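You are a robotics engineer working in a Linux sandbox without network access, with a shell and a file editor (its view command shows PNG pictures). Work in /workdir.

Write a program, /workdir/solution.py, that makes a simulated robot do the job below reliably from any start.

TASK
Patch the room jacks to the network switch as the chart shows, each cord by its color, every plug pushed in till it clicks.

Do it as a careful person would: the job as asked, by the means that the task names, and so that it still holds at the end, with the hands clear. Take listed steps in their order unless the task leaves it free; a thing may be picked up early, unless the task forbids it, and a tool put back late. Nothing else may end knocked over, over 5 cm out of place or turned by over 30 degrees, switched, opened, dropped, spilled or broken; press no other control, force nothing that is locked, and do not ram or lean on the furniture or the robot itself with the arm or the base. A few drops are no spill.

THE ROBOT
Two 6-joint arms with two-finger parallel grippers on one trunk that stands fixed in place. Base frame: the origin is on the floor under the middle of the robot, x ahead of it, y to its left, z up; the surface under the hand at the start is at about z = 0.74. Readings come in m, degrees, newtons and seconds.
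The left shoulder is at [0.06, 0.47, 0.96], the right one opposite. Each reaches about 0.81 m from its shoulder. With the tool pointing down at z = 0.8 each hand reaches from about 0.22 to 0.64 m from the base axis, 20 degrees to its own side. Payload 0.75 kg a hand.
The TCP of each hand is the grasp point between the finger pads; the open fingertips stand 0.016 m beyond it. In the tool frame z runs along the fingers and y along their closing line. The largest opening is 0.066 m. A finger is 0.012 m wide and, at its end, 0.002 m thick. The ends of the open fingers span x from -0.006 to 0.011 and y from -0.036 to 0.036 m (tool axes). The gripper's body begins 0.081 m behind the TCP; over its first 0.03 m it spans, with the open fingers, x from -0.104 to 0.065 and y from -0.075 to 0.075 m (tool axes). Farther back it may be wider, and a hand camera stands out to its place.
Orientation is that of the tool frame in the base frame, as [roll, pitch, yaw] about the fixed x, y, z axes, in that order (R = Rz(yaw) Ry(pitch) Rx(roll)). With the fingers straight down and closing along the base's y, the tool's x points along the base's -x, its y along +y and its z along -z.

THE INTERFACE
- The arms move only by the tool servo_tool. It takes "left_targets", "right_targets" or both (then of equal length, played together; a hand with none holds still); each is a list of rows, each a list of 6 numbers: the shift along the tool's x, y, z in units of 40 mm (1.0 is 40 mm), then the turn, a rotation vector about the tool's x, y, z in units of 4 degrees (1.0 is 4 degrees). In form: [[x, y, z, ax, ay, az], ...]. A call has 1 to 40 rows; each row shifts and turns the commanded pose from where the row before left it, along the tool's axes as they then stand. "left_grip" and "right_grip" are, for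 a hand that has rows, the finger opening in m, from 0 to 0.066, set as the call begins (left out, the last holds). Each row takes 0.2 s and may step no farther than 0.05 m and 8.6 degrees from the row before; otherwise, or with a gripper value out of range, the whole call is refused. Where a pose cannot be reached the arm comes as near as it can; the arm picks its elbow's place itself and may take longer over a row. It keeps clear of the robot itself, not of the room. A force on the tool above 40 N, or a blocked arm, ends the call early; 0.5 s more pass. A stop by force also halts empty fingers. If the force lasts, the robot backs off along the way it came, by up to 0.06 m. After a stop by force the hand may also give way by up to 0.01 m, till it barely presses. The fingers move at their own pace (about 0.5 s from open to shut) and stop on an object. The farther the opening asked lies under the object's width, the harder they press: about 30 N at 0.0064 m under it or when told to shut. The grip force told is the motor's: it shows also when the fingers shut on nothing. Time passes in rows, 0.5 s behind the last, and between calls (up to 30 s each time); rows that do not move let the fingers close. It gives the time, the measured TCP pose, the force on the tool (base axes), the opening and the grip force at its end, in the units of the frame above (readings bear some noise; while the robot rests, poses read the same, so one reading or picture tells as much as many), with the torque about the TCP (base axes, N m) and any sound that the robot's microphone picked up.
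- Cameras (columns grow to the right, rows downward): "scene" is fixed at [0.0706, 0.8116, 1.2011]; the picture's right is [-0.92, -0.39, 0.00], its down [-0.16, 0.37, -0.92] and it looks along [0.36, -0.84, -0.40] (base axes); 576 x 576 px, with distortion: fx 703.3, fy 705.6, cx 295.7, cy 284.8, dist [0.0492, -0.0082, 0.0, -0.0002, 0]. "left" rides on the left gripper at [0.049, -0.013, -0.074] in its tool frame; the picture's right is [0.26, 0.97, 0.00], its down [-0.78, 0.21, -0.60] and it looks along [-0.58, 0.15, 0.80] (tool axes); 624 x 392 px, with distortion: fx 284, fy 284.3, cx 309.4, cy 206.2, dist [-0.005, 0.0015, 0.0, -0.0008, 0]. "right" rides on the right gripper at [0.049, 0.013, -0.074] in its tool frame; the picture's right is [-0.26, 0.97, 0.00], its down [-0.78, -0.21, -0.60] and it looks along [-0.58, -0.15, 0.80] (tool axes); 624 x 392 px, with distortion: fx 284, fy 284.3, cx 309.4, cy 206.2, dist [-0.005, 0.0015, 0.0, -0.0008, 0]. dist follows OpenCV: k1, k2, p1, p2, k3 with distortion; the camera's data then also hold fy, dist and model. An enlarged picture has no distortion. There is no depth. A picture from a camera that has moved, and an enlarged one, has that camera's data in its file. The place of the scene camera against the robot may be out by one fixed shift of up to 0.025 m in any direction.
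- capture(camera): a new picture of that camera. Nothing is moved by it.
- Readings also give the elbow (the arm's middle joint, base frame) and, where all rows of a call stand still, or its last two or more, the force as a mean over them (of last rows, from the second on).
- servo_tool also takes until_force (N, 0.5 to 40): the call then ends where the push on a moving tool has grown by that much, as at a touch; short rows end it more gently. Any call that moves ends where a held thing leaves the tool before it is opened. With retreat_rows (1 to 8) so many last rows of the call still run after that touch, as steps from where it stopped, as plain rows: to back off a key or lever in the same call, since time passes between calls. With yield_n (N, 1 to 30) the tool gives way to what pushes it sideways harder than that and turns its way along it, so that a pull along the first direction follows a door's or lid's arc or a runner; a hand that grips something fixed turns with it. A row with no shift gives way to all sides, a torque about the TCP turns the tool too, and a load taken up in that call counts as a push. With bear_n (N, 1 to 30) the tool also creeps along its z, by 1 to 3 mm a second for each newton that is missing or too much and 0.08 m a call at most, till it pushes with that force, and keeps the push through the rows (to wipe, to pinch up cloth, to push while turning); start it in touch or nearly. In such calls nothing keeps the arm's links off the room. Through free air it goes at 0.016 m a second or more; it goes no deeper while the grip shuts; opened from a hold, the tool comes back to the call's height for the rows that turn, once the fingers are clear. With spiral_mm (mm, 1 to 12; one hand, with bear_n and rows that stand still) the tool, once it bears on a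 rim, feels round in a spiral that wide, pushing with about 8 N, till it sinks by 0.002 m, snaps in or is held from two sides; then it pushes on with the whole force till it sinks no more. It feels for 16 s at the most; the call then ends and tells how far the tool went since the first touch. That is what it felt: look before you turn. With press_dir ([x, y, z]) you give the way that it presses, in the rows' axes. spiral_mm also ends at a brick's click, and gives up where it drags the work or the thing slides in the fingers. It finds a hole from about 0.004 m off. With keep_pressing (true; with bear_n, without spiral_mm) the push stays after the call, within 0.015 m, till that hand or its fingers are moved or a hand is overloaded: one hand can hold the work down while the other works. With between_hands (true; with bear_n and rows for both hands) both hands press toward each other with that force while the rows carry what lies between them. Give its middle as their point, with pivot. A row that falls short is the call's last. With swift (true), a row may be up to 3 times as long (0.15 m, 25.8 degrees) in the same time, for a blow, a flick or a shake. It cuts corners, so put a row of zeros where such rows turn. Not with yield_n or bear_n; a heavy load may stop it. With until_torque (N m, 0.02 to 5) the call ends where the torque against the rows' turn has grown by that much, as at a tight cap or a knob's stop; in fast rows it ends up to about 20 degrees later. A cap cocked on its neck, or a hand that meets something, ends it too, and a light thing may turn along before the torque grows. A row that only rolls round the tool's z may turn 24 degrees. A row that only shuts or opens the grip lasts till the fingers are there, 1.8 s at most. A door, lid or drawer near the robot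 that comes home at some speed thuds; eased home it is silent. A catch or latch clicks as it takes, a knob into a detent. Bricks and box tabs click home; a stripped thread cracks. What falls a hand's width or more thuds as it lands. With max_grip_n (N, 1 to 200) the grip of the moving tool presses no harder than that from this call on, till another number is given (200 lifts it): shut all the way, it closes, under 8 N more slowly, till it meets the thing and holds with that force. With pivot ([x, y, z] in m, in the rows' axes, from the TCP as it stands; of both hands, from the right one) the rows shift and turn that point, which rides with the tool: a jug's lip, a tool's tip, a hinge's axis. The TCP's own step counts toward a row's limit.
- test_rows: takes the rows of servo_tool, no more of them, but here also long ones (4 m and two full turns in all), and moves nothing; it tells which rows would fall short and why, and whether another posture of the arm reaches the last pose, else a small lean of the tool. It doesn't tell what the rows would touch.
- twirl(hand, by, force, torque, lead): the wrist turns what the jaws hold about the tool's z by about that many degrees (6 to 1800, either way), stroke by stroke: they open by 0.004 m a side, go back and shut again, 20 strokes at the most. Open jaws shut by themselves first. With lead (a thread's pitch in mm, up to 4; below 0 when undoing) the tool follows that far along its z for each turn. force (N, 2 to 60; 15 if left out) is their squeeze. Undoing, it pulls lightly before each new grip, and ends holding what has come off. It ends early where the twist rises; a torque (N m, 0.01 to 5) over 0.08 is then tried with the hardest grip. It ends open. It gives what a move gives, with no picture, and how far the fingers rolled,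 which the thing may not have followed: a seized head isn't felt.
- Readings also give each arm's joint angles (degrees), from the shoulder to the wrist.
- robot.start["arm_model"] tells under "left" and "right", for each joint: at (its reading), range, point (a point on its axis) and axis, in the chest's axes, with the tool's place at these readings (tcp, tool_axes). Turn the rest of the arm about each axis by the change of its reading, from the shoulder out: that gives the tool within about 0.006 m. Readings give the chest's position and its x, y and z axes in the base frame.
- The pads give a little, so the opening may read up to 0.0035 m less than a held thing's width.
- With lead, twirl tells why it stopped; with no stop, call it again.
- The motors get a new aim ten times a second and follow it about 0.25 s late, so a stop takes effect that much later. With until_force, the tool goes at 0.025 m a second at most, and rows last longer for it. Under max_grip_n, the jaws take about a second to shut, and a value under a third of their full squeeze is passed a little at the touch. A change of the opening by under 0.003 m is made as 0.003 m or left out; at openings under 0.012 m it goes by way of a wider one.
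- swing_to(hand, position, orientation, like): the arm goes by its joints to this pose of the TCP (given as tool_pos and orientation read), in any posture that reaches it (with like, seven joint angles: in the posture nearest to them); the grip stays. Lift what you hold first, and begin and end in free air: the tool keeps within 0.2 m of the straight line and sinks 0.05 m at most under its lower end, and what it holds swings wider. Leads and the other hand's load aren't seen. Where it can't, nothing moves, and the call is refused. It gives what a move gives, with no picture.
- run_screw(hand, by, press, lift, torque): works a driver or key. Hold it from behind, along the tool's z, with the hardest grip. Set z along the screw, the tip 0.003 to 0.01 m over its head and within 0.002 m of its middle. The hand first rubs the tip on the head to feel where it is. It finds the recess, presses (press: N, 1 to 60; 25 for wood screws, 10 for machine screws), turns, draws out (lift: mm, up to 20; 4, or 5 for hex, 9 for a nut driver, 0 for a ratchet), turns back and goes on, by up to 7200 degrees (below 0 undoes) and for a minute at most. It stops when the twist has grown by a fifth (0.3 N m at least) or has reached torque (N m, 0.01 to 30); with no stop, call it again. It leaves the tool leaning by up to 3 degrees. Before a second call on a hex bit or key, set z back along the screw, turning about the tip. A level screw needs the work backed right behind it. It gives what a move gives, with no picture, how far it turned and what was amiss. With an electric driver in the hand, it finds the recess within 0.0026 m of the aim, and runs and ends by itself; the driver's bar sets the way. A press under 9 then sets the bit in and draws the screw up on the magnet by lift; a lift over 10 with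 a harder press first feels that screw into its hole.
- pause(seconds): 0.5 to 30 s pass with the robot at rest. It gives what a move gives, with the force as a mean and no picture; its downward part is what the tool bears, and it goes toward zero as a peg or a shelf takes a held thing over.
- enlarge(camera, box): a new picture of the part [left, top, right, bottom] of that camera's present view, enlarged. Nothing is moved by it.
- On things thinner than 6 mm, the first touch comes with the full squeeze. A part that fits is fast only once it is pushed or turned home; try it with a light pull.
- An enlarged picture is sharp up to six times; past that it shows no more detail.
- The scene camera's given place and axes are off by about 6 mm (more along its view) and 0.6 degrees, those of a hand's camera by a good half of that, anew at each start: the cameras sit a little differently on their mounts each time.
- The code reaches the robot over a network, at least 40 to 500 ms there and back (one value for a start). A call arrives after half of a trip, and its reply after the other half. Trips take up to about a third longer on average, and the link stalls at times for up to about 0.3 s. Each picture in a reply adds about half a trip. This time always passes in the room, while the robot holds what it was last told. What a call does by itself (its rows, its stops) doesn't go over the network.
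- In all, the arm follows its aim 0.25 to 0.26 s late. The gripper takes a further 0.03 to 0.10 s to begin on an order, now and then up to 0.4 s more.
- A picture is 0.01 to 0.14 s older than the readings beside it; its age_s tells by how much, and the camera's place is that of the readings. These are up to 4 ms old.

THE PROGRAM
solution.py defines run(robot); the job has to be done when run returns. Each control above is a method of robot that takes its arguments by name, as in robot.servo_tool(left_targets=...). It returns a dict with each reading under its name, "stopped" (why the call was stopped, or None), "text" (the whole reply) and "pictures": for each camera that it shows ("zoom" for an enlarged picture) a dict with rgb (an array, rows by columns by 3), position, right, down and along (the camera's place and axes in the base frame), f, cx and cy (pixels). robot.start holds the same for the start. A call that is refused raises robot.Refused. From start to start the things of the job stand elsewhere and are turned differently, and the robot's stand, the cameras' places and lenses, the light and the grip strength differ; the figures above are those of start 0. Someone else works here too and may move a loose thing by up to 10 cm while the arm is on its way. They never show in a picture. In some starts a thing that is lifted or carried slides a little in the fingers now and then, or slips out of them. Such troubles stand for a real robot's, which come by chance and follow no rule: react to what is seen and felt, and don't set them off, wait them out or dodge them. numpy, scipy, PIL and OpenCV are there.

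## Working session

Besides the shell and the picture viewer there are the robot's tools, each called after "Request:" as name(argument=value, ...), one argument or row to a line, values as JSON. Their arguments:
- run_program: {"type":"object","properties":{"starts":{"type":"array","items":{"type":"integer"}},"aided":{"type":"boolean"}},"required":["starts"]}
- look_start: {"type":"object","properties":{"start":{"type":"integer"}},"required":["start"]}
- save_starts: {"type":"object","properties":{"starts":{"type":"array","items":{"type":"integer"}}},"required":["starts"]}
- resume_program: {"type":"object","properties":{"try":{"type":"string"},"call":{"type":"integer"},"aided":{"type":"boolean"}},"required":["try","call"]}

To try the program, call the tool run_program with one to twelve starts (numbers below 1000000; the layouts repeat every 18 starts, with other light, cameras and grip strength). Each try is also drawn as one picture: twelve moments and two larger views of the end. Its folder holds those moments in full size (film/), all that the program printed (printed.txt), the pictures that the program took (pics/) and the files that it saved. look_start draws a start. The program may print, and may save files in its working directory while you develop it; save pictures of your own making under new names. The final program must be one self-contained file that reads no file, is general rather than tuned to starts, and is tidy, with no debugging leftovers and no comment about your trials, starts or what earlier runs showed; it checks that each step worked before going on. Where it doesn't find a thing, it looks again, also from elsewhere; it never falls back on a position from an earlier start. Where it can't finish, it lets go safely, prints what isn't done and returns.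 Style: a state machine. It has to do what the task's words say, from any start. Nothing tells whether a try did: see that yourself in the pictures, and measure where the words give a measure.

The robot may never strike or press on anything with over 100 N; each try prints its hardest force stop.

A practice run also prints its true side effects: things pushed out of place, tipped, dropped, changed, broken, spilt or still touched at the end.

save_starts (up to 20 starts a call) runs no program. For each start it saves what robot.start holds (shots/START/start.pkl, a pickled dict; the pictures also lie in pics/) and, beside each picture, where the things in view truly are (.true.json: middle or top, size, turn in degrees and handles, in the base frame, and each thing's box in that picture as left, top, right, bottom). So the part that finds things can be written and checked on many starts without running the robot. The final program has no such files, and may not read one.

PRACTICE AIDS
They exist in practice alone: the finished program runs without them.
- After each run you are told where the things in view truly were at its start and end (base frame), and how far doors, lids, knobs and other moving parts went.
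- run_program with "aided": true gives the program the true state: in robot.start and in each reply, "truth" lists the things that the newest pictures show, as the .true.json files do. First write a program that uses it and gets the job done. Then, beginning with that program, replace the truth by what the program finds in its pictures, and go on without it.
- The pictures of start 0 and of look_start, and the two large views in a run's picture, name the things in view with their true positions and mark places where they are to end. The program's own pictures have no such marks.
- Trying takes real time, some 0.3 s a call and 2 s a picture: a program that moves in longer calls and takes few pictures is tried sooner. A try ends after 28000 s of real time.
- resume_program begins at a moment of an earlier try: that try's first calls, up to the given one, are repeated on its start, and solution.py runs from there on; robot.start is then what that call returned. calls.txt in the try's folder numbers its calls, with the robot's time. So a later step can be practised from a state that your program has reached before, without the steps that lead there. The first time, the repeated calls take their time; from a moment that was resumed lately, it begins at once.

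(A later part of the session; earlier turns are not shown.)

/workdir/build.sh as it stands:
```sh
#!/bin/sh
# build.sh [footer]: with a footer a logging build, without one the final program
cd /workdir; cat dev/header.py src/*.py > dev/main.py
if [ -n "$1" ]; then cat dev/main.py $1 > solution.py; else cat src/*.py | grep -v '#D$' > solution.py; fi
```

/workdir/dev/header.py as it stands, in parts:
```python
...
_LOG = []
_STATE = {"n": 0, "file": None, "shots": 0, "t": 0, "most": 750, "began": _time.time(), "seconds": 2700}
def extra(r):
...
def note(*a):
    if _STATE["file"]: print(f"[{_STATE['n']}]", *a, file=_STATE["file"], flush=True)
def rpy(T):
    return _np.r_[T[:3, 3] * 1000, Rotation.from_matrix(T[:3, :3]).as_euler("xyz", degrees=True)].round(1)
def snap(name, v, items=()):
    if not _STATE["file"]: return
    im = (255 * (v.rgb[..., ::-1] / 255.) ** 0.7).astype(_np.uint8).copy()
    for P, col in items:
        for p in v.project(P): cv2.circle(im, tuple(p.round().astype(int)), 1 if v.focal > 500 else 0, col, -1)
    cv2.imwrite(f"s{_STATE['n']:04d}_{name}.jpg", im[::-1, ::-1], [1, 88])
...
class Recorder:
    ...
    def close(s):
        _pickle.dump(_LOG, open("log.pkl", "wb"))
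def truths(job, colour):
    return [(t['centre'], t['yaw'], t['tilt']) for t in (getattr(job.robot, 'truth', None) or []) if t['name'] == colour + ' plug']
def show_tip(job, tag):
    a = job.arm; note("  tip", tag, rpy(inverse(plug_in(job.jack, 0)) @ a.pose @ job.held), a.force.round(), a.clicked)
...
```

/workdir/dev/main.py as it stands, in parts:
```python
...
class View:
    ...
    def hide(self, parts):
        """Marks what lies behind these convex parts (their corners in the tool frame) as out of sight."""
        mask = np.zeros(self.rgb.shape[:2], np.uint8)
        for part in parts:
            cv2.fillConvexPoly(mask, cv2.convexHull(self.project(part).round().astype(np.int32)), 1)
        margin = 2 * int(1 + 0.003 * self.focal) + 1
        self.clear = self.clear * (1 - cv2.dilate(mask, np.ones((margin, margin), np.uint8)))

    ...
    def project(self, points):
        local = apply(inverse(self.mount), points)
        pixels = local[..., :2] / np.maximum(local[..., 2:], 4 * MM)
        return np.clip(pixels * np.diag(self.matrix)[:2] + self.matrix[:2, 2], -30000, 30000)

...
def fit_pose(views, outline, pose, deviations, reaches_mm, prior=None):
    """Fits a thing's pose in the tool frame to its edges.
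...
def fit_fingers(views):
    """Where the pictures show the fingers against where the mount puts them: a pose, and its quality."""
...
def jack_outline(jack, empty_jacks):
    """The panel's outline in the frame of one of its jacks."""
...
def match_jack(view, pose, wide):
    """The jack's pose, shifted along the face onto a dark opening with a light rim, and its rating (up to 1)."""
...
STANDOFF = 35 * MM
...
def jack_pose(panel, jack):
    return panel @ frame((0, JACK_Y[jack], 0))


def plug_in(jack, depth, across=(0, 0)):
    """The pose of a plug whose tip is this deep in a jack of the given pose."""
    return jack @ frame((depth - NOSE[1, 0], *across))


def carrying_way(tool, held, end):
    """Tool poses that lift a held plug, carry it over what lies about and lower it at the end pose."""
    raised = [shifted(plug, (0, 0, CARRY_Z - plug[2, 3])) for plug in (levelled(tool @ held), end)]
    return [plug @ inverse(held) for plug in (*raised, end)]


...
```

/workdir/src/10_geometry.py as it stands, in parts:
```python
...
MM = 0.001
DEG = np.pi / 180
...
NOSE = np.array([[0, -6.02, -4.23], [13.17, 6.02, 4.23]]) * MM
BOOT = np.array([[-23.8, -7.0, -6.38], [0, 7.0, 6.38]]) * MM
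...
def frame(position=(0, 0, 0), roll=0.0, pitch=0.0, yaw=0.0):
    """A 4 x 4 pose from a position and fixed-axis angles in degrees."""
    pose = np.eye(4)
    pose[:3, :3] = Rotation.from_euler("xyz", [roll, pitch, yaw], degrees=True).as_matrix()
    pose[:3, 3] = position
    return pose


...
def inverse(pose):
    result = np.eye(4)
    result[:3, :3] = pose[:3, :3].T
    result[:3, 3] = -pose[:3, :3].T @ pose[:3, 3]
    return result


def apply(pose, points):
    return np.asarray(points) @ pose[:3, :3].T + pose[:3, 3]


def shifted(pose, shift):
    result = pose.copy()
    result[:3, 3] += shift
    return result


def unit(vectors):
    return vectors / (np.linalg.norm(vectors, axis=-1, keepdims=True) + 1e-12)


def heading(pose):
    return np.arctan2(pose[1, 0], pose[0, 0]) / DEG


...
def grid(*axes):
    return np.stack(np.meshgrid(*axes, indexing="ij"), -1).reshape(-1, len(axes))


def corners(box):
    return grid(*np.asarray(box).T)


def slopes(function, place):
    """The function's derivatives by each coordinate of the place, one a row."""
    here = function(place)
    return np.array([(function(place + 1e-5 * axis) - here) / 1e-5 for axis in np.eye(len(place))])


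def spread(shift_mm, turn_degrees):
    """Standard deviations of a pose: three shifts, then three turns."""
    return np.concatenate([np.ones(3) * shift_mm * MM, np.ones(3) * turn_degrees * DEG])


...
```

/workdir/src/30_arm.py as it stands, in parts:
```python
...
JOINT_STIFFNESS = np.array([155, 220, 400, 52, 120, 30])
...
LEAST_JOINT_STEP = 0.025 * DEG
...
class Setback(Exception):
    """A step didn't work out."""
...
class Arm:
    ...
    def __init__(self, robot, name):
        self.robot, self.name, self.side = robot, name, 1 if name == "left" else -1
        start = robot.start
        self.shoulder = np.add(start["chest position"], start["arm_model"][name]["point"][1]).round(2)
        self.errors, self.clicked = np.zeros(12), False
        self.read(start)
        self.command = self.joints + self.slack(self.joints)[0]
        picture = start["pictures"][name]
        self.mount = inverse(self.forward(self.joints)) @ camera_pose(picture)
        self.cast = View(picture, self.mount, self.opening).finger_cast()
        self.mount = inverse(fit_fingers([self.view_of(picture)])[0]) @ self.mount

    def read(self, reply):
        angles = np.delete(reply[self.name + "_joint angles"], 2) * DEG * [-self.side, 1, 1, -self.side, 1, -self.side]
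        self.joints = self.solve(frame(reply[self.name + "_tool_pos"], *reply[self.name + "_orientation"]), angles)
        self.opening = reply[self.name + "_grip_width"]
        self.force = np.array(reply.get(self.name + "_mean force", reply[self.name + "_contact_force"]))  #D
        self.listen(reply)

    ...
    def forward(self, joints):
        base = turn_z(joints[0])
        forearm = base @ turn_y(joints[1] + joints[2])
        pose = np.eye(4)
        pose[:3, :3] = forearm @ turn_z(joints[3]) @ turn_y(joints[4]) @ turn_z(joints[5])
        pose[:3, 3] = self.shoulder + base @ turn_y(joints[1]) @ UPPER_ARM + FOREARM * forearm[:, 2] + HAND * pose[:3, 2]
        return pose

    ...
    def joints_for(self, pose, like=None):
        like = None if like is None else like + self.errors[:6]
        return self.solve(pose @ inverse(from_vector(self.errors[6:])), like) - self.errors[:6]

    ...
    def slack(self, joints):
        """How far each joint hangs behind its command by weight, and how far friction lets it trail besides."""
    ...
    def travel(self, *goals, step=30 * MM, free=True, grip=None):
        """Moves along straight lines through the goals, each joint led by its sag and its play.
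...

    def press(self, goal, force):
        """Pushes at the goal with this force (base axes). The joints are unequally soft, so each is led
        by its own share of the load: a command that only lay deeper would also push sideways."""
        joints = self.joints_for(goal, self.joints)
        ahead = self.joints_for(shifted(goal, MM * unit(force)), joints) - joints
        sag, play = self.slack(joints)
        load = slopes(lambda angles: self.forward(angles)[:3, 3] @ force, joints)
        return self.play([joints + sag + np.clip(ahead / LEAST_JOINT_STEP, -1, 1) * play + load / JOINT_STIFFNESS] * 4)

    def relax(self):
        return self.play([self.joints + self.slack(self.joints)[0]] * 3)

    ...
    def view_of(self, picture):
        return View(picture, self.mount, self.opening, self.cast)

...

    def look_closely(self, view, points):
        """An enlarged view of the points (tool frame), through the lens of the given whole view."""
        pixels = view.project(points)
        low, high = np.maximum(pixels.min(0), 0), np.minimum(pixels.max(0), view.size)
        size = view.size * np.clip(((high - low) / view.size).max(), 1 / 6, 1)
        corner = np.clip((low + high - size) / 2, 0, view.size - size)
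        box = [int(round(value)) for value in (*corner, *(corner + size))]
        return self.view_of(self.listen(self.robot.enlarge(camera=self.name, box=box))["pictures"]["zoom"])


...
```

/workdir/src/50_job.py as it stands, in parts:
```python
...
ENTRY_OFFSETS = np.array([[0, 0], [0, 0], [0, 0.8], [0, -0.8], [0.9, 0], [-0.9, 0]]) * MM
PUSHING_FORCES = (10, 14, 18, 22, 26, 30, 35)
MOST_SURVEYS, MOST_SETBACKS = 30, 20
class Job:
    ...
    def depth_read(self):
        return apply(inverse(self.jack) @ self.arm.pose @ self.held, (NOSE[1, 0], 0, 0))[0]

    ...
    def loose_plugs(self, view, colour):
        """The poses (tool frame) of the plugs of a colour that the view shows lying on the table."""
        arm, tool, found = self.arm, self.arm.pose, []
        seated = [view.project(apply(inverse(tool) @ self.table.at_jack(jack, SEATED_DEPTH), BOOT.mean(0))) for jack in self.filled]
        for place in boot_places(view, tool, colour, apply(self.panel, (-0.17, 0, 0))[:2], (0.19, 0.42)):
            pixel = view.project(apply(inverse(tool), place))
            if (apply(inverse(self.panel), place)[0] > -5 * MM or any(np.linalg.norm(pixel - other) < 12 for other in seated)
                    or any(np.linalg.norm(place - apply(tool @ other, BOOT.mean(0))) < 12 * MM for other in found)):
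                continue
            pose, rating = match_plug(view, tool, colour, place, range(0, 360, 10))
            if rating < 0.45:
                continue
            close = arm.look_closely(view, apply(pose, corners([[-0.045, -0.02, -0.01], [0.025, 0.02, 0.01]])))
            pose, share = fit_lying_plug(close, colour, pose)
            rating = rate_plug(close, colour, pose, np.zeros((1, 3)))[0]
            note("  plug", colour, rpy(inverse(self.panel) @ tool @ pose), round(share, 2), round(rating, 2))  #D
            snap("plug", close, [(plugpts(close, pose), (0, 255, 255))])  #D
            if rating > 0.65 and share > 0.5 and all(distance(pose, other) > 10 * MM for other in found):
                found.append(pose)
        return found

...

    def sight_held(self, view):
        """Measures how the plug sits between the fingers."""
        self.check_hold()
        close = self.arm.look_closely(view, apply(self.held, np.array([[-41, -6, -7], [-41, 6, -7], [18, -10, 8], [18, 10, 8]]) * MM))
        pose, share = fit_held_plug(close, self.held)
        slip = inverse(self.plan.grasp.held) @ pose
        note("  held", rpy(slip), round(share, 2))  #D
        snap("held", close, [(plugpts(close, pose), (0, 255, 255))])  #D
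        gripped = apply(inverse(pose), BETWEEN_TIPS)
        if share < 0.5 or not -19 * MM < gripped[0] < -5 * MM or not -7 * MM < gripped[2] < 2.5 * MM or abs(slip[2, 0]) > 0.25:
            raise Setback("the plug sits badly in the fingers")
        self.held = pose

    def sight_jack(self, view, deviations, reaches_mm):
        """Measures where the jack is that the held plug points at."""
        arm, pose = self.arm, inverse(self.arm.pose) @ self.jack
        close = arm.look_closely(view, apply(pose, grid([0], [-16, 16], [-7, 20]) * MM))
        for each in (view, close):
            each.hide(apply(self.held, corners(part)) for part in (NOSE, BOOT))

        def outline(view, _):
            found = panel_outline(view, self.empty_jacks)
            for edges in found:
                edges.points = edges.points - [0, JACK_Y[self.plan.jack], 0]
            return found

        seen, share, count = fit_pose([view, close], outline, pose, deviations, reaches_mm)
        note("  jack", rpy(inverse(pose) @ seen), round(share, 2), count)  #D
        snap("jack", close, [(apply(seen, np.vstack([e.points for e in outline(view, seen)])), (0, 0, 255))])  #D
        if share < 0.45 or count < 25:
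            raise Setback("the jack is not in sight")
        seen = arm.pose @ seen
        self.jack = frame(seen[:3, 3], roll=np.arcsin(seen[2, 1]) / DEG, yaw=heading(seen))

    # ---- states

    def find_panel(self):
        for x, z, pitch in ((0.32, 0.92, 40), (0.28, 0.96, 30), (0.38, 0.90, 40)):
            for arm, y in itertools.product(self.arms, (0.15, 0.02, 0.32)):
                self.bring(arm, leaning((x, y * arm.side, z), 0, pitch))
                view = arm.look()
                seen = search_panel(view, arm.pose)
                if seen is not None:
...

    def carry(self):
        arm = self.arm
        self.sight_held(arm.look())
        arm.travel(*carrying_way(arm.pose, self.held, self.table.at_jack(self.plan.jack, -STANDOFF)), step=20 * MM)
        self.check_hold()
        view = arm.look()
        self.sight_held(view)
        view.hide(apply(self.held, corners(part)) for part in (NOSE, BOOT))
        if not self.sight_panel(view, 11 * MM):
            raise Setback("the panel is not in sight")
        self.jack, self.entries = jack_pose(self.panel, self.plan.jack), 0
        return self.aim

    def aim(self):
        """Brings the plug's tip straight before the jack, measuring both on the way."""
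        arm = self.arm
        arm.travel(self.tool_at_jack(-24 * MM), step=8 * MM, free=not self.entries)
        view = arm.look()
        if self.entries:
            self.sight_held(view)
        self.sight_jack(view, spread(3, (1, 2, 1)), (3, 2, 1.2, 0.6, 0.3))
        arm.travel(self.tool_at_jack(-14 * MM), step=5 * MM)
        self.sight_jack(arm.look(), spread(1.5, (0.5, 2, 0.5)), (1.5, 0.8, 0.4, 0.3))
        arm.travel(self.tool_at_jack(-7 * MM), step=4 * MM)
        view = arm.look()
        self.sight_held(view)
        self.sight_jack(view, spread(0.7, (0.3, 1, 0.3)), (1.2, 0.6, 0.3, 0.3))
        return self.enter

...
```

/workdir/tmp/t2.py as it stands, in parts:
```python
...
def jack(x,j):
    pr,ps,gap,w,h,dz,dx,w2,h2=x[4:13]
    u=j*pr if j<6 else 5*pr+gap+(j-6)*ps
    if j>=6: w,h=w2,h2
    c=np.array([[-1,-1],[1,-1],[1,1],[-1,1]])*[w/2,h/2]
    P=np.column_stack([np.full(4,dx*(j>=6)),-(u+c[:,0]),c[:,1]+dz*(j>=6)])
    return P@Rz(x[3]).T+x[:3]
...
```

View /workdir/tmp/m.png

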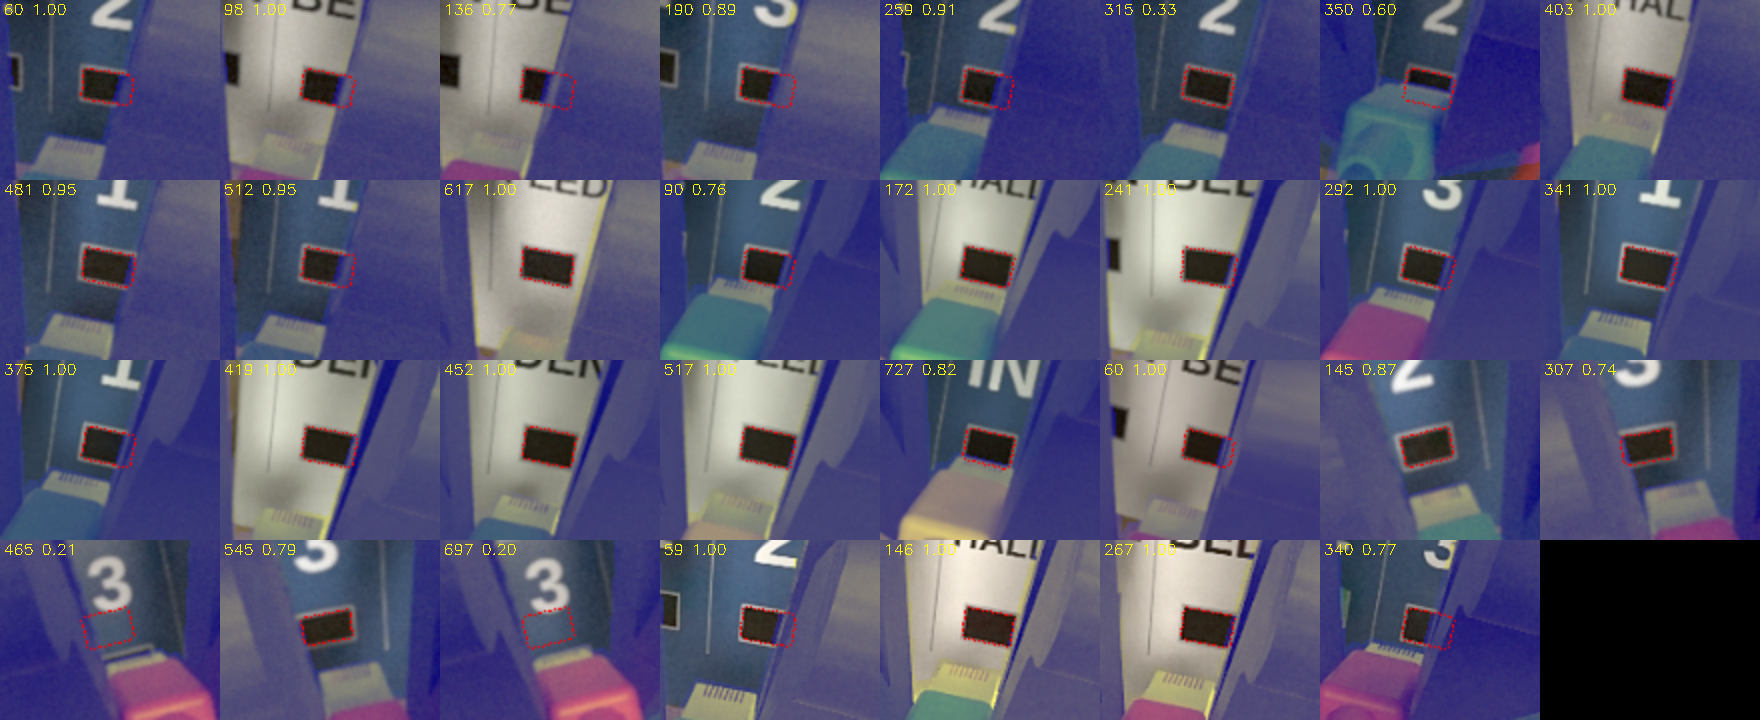

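```bash
cd /workdir; python3 - <<'E'
p='src/30_arm.py'; s=open(p).read()
a=s.index('    def press(self, goal, force):'); b=s.index('    def relax(self):')
s=s[:a]+'''    def press(self, goals, forces):
        """Pushes at each goal in turn with its force (base axes). The joints are unequally soft, so each is led
        by its own share of the load: a command that only lay deeper would also push sideways."""
        joints, commands = self.joints, []
        for goal, force in zip(goals, forces):
            joints = self.joints_for(goal, joints)
            ahead = self.joints_for(shifted(goal, MM * unit(force)), joints) - joints
            sag, play = self.slack(joints)
            load = slopes(lambda angles: self.forward(angles)[:3, 3] @ force, joints)
            commands.append(joints + sag + np.clip(ahead / LEAST_JOINT_STEP, -1, 1) * play + load / JOINT_STIFFNESS)
        return self.play(commands + commands[-1:] * 3)

'''+s[b:]
s=s.replace('''        self.mount = inverse(fit_fingers([self.view_of(picture)])[0]) @ self.mount
''','''        self.mount = inverse(fit_fingers([self.view_of(picture)])[0]) @ self.mount
        self.lens = self.view_of(picture)
''')
s=s.replace('''    def look_closely(self, view, points):
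        """An enlarged view of the points (tool frame), through the lens of the given whole view."""
        pixels = view.project(points)
''','''    def look_closely(self, points):
        """An enlarged view of the points (tool frame)."""
        view = self.lens
        pixels = view.project(points)
''')
open(p,'w').write(s)
p='src/50_job.py'; s=open(p).read()
s=s.replace('look_closely(view, ','look_closely(')
s=s.replace('def sight_held(self, view):','def sight_held(self):')
a=s.index('    def sight_jack('); b=s.index('    # ---- states')
s=s[:a]+'''    def sight_jack(self, wide, deviations):
        """Measures where the jack is, if it lies within this distance of where it is expected. Tells whether it was seen."""
        arm, pose = self.arm, inverse(self.arm.pose) @ self.jack
        view = arm.look_closely(apply(pose, grid([0], [-1, 1], [-0.6, 1.1]) * (wide + 14 * MM)))
        view.hide(apply(self.held, corners(part)) for part in (NOSE, BOOT))
        seen, rating = match_jack(view, pose, wide)
        seen, share, count = fit_pose([view], jack_outline(self.plan.jack, self.empty_jacks), seen, deviations, (1.0, 0.6, 0.3, 0.3))
        note("  jack", rpy(inverse(pose) @ seen), round(rating, 2), round(share, 2), count)  #D
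        snap("jack", view, [(apply(seen, np.vstack([e.points for e in jack_outline(self.plan.jack, self.empty_jacks)(view, seen)])), (0, 0, 255))])  #D
        if rating < 0.4 or share < 0.55 or count < 15:
            return False
        seen = arm.pose @ seen
        self.jack = frame(seen[:3, 3], roll=np.arcsin(seen[2, 1]) / DEG, yaw=heading(seen))
        return True

'''+s[b:]
a=s.index('    def carry(self):'); b=s.index('    def aim(self):')
s=s[:a]+'''    def carry(self):
        """Takes the plug to where the camera sees the jack between the fingers."""
        arm = self.arm
        self.sight_held()
        self.jack = jack_pose(self.panel, self.plan.jack)
        places = [plug_in(self.jack, -STANDOFF, (-aside * arm.side * MM, -below * MM)) for aside, below in JACK_LOOKOUTS]
        arm.travel(*carrying_way(arm.pose, self.held, places[0]), step=20 * MM)
        for place in places:
            if place is not places[0]:
                arm.travel(place @ inverse(self.held), step=8 * MM)
            self.sight_held()
            if self.sight_jack(13 * MM, spread(5, (1, 2, 1))):
                self.entries = 0
                return self.aim
        raise Setback("the jack is not in sight")

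'''+s[b:]
s=s.replace('PUSHING_FORCES =','JACK_LOOKOUTS = ((6, 5), (6, 13), (13, 8), (-2, 8))\nPUSHING_FORCES =')
open(p,'w').write(s)
p='dev/header.py'; s=open(p).read()
s=s.replace('"most": 750','"most": 1100').replace('"seconds": 2700','"seconds": 4200')
open(p,'w').write(s)
E
cat > dev/e12.py <<'E'
KINDS = ["spiral", "circle", "tiltUN", "tiltDN", "tiltUF", "tiltDF", "plain"]
class Trial(Job):
    def at(self, depth, across=(0, 0), lead=(0, 0), tilt=0.0):
        corner = frame((NOSE[1, 0], lead[0] * NOSE[1, 1], lead[1] * NOSE[1, 2]))
        return plug_in(self.jack, depth, across) @ corner @ frame(pitch=tilt * lead[1], yaw=-tilt * lead[0]) @ inverse(corner) @ inverse(self.held)
    def f(self, x, y=0, z=0):
        return self.jack[:3, :3] @ [x, y, z]
    def aim(self):
        arm = self.arm; rng = np.random.default_rng(5)
        for k in range(28):
            kind = KINDS[k % len(KINDS)]
            lead = np.zeros(2); tilt = 0
            if kind.startswith("tilt"):
                lead = np.array([arm.side * (1 if kind[5] == "N" else -1), 1 if kind[4] == "U" else -1]); tilt = 6.0
            off = -1.7 * MM * lead
            arm.travel(self.at(-11 * MM, off, lead, tilt), step=6 * MM)
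            self.sight_held()
            ok = self.sight_jack(4 * MM, spread(1.5, (0.5, 1.5, 0.5)))
            e = rng.uniform(-1.3, 1.3, 2) * MM; arm.clicked = False
            note("TRIAL", k, kind, ok, (e / MM).round(1))
            if kind == "spiral":
                arm.travel(self.at(-3 * MM, e), step=3 * MM, free=False)
                r = self.robot.servo_tool(**{arm.name + "_targets": [[0] * 6] * 3}, bear_n=8, spiral_mm=4, press_dir=(arm.pose[:3, :3].T @ self.f(1)).tolist())
                arm.read(r); arm.command = arm.joints + arm.slack(arm.joints)[0]; show_tip(self, "spiral")
            else:
                arm.travel(self.at(-4 * MM, e + off, lead, tilt), self.at(1 * MM, e + off, lead, tilt), step=3 * MM, free=False); show_tip(self, "in")
                if kind == "plain":
                    arm.press([self.at(1.5 * MM, e)], [self.f(3)]); show_tip(self, "3")
                    arm.press([self.at(self.depth_read() + MM, e)], [self.f(6)]); show_tip(self, "6")
                elif kind == "circle":
                    t = np.arange(30) * 36 * DEG; rad = np.minimum(1, np.arange(30) / 20) * np.minimum(1, np.arange(29, -1, -1) / 3)
                    c = np.column_stack([np.cos(t), np.sin(t)]) * rad[:, None]
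                    arm.press([self.at(1.5 * MM, e + 2 * MM * p) for p in c], [self.f(4.5, *(2 * p)) for p in c]); show_tip(self, "circle")
                else:
                    s = np.linspace(0, 1, 8)
                    arm.press([self.at(1 * MM, e + off, lead, tilt)] * 2 + [self.at(1.5 * MM, e + off * (1 - 2 * u), lead, tilt) for u in s], [self.f(4)] * 2 + [self.f(4.5, *(2.5 * u * lead)) for u in s]); show_tip(self, "slid")
                    arm.press([self.at(2.5 * MM, e - off * (1 - u), lead, tilt * (1 - u)) for u in s], [self.f(4.5 + 1.5 * u, *(2.5 * (1 - u) * lead)) for u in s]); show_tip(self, "straight")
            if not arm.clicked:
                arm.press([self.at(min(self.depth_read() + MM, 5 * MM), e)], [self.f(7)]); show_tip(self, "7")
            v = arm.look_closely(apply(self.held, grid([-10, 20], [-12, 12], [-5, 12]) * MM)); snap("end_" + kind, v)
            note("RESULT", k, kind, (e / MM).round(1), round(self.depth_read() / MM, 1), arm.clicked, [t for t in truths(self, self.plan.plug.colour) if t[0][2] > 0.77])
            if arm.clicked:
                arm.press([self.at(6 * MM)] * 4, [self.f(-x) for x in (8, 14, 19, 23)]); arm.relax()
            else:
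                arm.relax()
            arm.travel(self.at(-4 * MM), step=4 * MM, free=False)
        raise SystemExit
def run(robot):
    robot = Recorder(robot)
    try: Trial(robot).run()
    except SystemExit: pass
    except Exception: note(_tb.format_exc()); raise
    finally: robot.close()
E
./build.sh dev/e12.py; python3 -c "import solution"
```

```text
(no output)
```

Request:
run_program(
  starts=[0,1,2,12],
  aided=true,
)

```text
start 0: the program crashed; ended at 1760 s after 1100 calls; force stops 6, the hardest at 44 N; side effects: patch red b is still touched; picture: runs/025_start0/film.png
truly, at the start (base frame, m): blue patch cord middle [0.338, -0.068, 0.743]; blue plug middle [0.263, 0.029, 0.746], turned 21.0 degrees; blue plug middle [0.306, 0.053, 0.746], turned 24.0 degrees; red patch cord middle [0.307, 0.31, 0.744]; red plug middle [0.361, 0.202, 0.746], turned -141.0 degrees; red plug middle [0.399, 0.222, 0.746], turned -143.0 degrees; green patch cord middle [0.352, -0.078, 0.746]; green plug middle [0.389, 0.04, 0.747], turned -29.0 degrees; green plug middle [0.431, 0.019, 0.747], turned -29.0 degrees; yellow patch cord middle [0.256, 0.265, 0.743]; yellow plug middle [0.247, 0.138, 0.746], turned -176.0 degrees; yellow plug middle [0.293, 0.148, 0.746], turned -170.0 degrees; beige star tile middle [0.37, -0.285, 0.745], turned -89.0 degrees; black and red corner tile middle [0.46, -0.285, 0.745], turned -88.0 degrees; black border strip middle [0.285, -0.315, 0.747], turned -90.0 degrees; plain red tile middle [0.55, -0.285, 0.745], turned -2.0 degrees
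truly, at the end (base frame, m): blue patch cord middle [0.338, -0.067, 0.743]; blue plug middle [0.262, 0.03, 0.746], turned 25.0 degrees; blue plug middle [0.303, 0.053, 0.746], turned 28.0 degrees; red patch cord middle [0.302, 0.273, 0.754]; red plug middle [0.388, 0.178, 0.746], turned -122.0 degrees; red plug middle [0.431, 0.27, 0.792], turned -96.0 degrees; green patch cord middle [0.236, 0.058, 0.746]; green plug middle [0.356, 0.043, 0.749], turned -95.0 degrees; green plug middle [0.348, 0.104, 0.746], turned -73.0 degrees; yellow patch cord middle [0.185, 0.236, 0.73]; yellow plug middle [0.246, 0.132, 0.747], turned -142.0 degrees; yellow plug middle [0.284, 0.161, 0.747], turned -133.0 degrees; green tile spacer middle [0.295, -0.481, 0.753], turned -90.0 degrees; green tile spacer middle [0.295, -0.428, 0.753], turned -90.0 degrees; red scrap tray middle [0.44, 0.56, 0.754], turned -90.0 degrees; plain red tile middle [0.37, -0.37, 0.745], turned -3.0 degrees
Traceback (most recent call last):
  File "solution.py", line 1722, in run
    try: Trial(robot).run()
         ~~~~~~~~~~~~~~~~^^
  File "solution.py", line 1300, in run
    state = state()
  File "solution.py", line 1689, in aim
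    self.sight_held()
    ~~~~~~~~~~~~~~~^^
  File "solution.py", line 1457, in sight_held
    close = self.arm.look_closely(apply(self.held, np.array([[-41, -6, -7], [-41, 6, -7], [18, -10, 8], [18, 10, 8]]) * MM))
  File "solution.py", line 945, in look_closely
    return self.view_of(self.listen(self.robot.enlarge(camera=self.name, box=box))["pictures"]["zoom"])
                                    ~~~~~~~~~~~~~~~~~~^^^^^^^^^^^^^^^^^^^^^^^^^^^
  File "solution.py", line 31, in call
    if _STATE["n"] >= _STATE["most"] or _time.time() - _STATE["began"] > _STATE["seconds"]: raise SystemError("call budget")
                                                                                            ^^^^^^^^^^^^^^^^^^^^^^^^^^^^^^^^
SystemError: call budget

start 1: the program ran to its end; ended at 694 s after 391 calls; force stops 4, the hardest at 40 N; side effects: patch green a is still touched; picture: runs/025_start1/film.png
truly, at the start (base frame, m): blue patch cord middle [0.354, -0.004, 0.743]; blue plug middle [0.329, 0.118, 0.746], turned 0.0 degrees; blue plug middle [0.377, 0.118, 0.746], turned 0.0 degrees; red patch cord middle [0.491, 0.364, 0.743]; red plug middle [0.434, 0.26, 0.746], turned 152.0 degrees; red plug middle [0.476, 0.238, 0.746], turned 152.0 degrees; green patch cord middle [0.452, -0.035, 0.743]; green plug middle [0.443, 0.089, 0.746], turned -7.0 degrees; green plug middle [0.491, 0.083, 0.746], turned -7.0 degrees; yellow patch cord middle [0.319, 0.311, 0.743]; yellow plug middle [0.299, 0.188, 0.746], turned -178.0 degrees; yellow plug middle [0.347, 0.19, 0.746], turned -178.0 degrees; beige star tile middle [0.42, -0.235, 0.745], turned -89.0 degrees; black border strip middle [0.335, -0.265, 0.747], turned -90.0 degrees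; black and red corner tile middle [0.51, -0.235, 0.745], turned -88.0 degrees; plain red tile middle [0.42, -0.32, 0.745], turned -3.0 degrees
truly, at the end (base frame, m): blue patch cord middle [0.352, -0.004, 0.743]; blue plug middle [0.328, 0.118, 0.746], turned -1.0 degrees; blue plug middle [0.377, 0.118, 0.746], turned 0.0 degrees; red patch cord middle [0.467, 0.385, 0.744]; red plug middle [0.433, 0.275, 0.746], turned 157.0 degrees; red plug middle [0.397, 0.282, 0.747], turned 134.0 degrees; green patch cord middle [0.367, 0.088, 0.764]; green plug middle [0.486, 0.09, 0.79], turned -90.0 degrees; green plug middle [0.468, 0.155, 0.751], turned -55.0 degrees; yellow patch cord middle [0.319, 0.311, 0.743]; yellow plug middle [0.299, 0.188, 0.746], turned -178.0 degrees; yellow plug middle [0.347, 0.19, 0.746], turned -178.0 degrees; green tile spacer middle [0.345, -0.431, 0.753], turned -90.0 degrees; patch chart middle [0.768, 0.055, 0.873], turned -102.0 degrees; green tile spacer middle [0.345, -0.378, 0.753], turned -90.0 degrees; plain red tile middle [0.42, -0.32, 0.745], turned -3.0 degrees

start 2: the program crashed; ended at 1677 s after 1100 calls; force stops 5, the hardest at 40 N; side effects: none; picture: runs/025_start2/film.png
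truly, at the start (base frame, m): blue patch cord middle [0.3, -0.211, 0.743]; blue plug middle [0.259, -0.093, 0.746], turned 8.0 degrees; blue plug middle [0.307, -0.087, 0.746], turned 8.0 degrees; red patch cord middle [0.408, 0.169, 0.743]; red plug middle [0.397, 0.045, 0.746], turned -174.0 degrees; red plug middle [0.444, 0.05, 0.746], turned -174.0 degrees; green patch cord middle [0.426, -0.221, 0.743]; green plug middle [0.363, -0.113, 0.746], turned 19.0 degrees; green plug middle [0.408, -0.097, 0.746], turned 19.0 degrees; yellow patch cord middle [0.282, 0.215, 0.743]; yellow plug middle [0.254, 0.093, 0.746], turned 178.0 degrees; yellow plug middle [0.302, 0.091, 0.746], turned 178.0 degrees; beige star tile middle [0.37, -0.385, 0.745], turned -89.0 degrees; black and red corner tile middle [0.46, -0.385, 0.745], turned -88.0 degrees; black border strip middle [0.285, -0.415, 0.747], turned -90.0 degrees; plain red tile middle [0.55, -0.385, 0.745], turned -2.0 degrees
truly, at the end (base frame, m): blue patch cord middle [0.3, -0.211, 0.743]; blue plug middle [0.259, -0.093, 0.746], turned 8.0 degrees; blue plug middle [0.307, -0.087, 0.746], turned 8.0 degrees; red patch cord middle [0.191, 0.15, 0.731]; red plug middle [0.323, 0.182, 0.746], turned 92.0 degrees; red plug middle [0.275, 0.043, 0.747], turned 50.0 degrees; green patch cord middle [0.267, -0.002, 0.743]; green plug middle [0.403, -0.008, 0.746], turned -100.0 degrees; green plug middle [0.367, -0.024, 0.747], turned -74.0 degrees; yellow patch cord middle [0.201, 0.149, 0.544]; yellow plug middle [0.216, 0.155, 0.323], turned -148.0 degrees; yellow plug middle [0.206, 0.157, 0.764], turned 32.0 degrees; chrome sleeve middle [0.31, 0.43, 0.763], turned -90.0 degrees; worn brown cartridge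 middle [0.328, 0.51, 0.783], turned -90.0 degrees; red scrap tray middle [0.44, 0.46, 0.754], turned -90.0 degrees; patch chart middle [0.705, 0.017, 0.873], turned -89.0 degrees
Traceback (most recent call last):
  File "solution.py", line 1722, in run
    try: Trial(robot).run()
         ~~~~~~~~~~~~~~~~^^
  File "solution.py", line 1300, in run
    state = state()
  File "solution.py", line 1555, in take
    arm.travel(backed_off(plug @ grasp.tool, 4 * MM), step=6 * MM)
    ~~~~~~~~~~^^^^^^^^^^^^^^^^^^^^^^^^^^^^^^^^^^^^^^^^^^^^^^^^^^^^
  File "solution.py", line 902, in travel
    if not self.play(commands + commands[-1:] * 2 + [reached + sag], grip):
           ~~~~~~~~~^^^^^^^^^^^^^^^^^^^^^^^^^^^^^^^^^^^^^^^^^^^^^^^^^^^^^^
  File "solution.py", line 882, in play
    reply = self.robot.servo_tool(**{self.name + "_targets": rows[first:first + 40]}, **options)
  File "solution.py", line 31, in call
    if _STATE["n"] >= _STATE["most"] or _time.time() - _STATE["began"] > _STATE["seconds"]: raise SystemError("call budget")
                                                                                            ^^^^^^^^^^^^^^^^^^^^^^^^^^^^^^^^
SystemError: call budget

start 12: the program crashed; ended at 1804 s after 1100 calls; force stops 0; side effects: patch red b is still touched; picture: runs/025_start12/film.png
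truly, at the start (base frame, m): blue patch cord middle [0.259, -0.094, 0.743]; blue plug middle [0.223, 0.025, 0.746], turned 6.0 degrees; blue plug middle [0.271, 0.03, 0.746], turned 6.0 degrees; red patch cord middle [0.383, 0.366, 0.743]; red plug middle [0.346, 0.249, 0.746], turned 170.0 degrees; red plug middle [0.393, 0.24, 0.746], turned 170.0 degrees; green patch cord middle [0.357, 0.018, 0.743]; green plug middle [0.346, 0.142, 0.746], turned -6.0 degrees; green plug middle [0.393, 0.137, 0.746], turned -6.0 degrees; yellow patch cord middle [0.293, 0.325, 0.743]; yellow plug middle [0.243, 0.21, 0.746], turned 167.0 degrees; yellow plug middle [0.29, 0.2, 0.746], turned 167.0 degrees; chrome sleeve middle [0.26, 0.58, 0.763], turned -90.0 degrees; red scrap tray middle [0.39, 0.61, 0.754], turned -90.0 degrees; beige star tile middle [0.32, -0.235, 0.745], turned -89.0 degrees; worn brown cartridge middle [0.278, 0.66, 0.783], turned -90.0 degrees
truly, at the end (base frame, m): blue patch cord middle [0.251, -0.104, 0.743]; blue plug middle [0.194, 0.012, 0.746], turned 21.0 degrees; blue plug middle [0.216, 0.003, 0.746], turned 35.0 degrees; red patch cord middle [0.248, 0.262, 0.759]; red plug middle [0.309, 0.132, 0.746], turned -125.0 degrees; red plug middle [0.397, 0.319, 0.79], turned -89.0 degrees; green patch cord middle [0.248, 0.02, 0.756]; green plug middle [0.291, 0.055, 0.749], turned -96.0 degrees; green plug middle [0.231, 0.149, 0.747], turned 37.0 degrees; yellow patch cord middle [0.292, 0.325, 0.743]; yellow plug middle [0.243, 0.21, 0.746], turned 168.0 degrees; yellow plug middle [0.28, 0.203, 0.746], turned 162.0 degrees; green tile spacer middle [0.245, -0.431, 0.753], turned -90.0 degrees; green tile spacer middle [0.245, -0.378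, 0.753], turned -90.0 degrees; chrome sleeve middle [0.26, 0.58, 0.763], turned -90.0 degrees; red scrap tray middle [0.39, 0.61, 0.754], turned -90.0 degrees
Traceback (most recent call last):
  File "solution.py", line 1722, in run
    try: Trial(robot).run()
         ~~~~~~~~~~~~~~~~^^
  File "solution.py", line 1300, in run
    state = state()
  File "solution.py", line 1718, in aim
    arm.travel(self.at(-4 * MM), step=4 * MM, free=False)
    ~~~~~~~~~~^^^^^^^^^^^^^^^^^^^^^^^^^^^^^^^^^^^^^^^^^^^
  File "solution.py", line 902, in travel
    if not self.play(commands + commands[-1:] * 2 + [reached + sag], grip):
           ~~~~~~~~~^^^^^^^^^^^^^^^^^^^^^^^^^^^^^^^^^^^^^^^^^^^^^^^^^^^^^^
  File "solution.py", line 882, in play
    reply = self.robot.servo_tool(**{self.name + "_targets": rows[first:first + 40]}, **options)
  File "solution.py", line 31, in call
    if _STATE["n"] >= _STATE["most"] or _time.time() - _STATE["began"] > _STATE["seconds"]: raise SystemError("call budget")
                                                                                            ^^^^^^^^^^^^^^^^^^^^^^^^^^^^^^^^
SystemError: call budget
```

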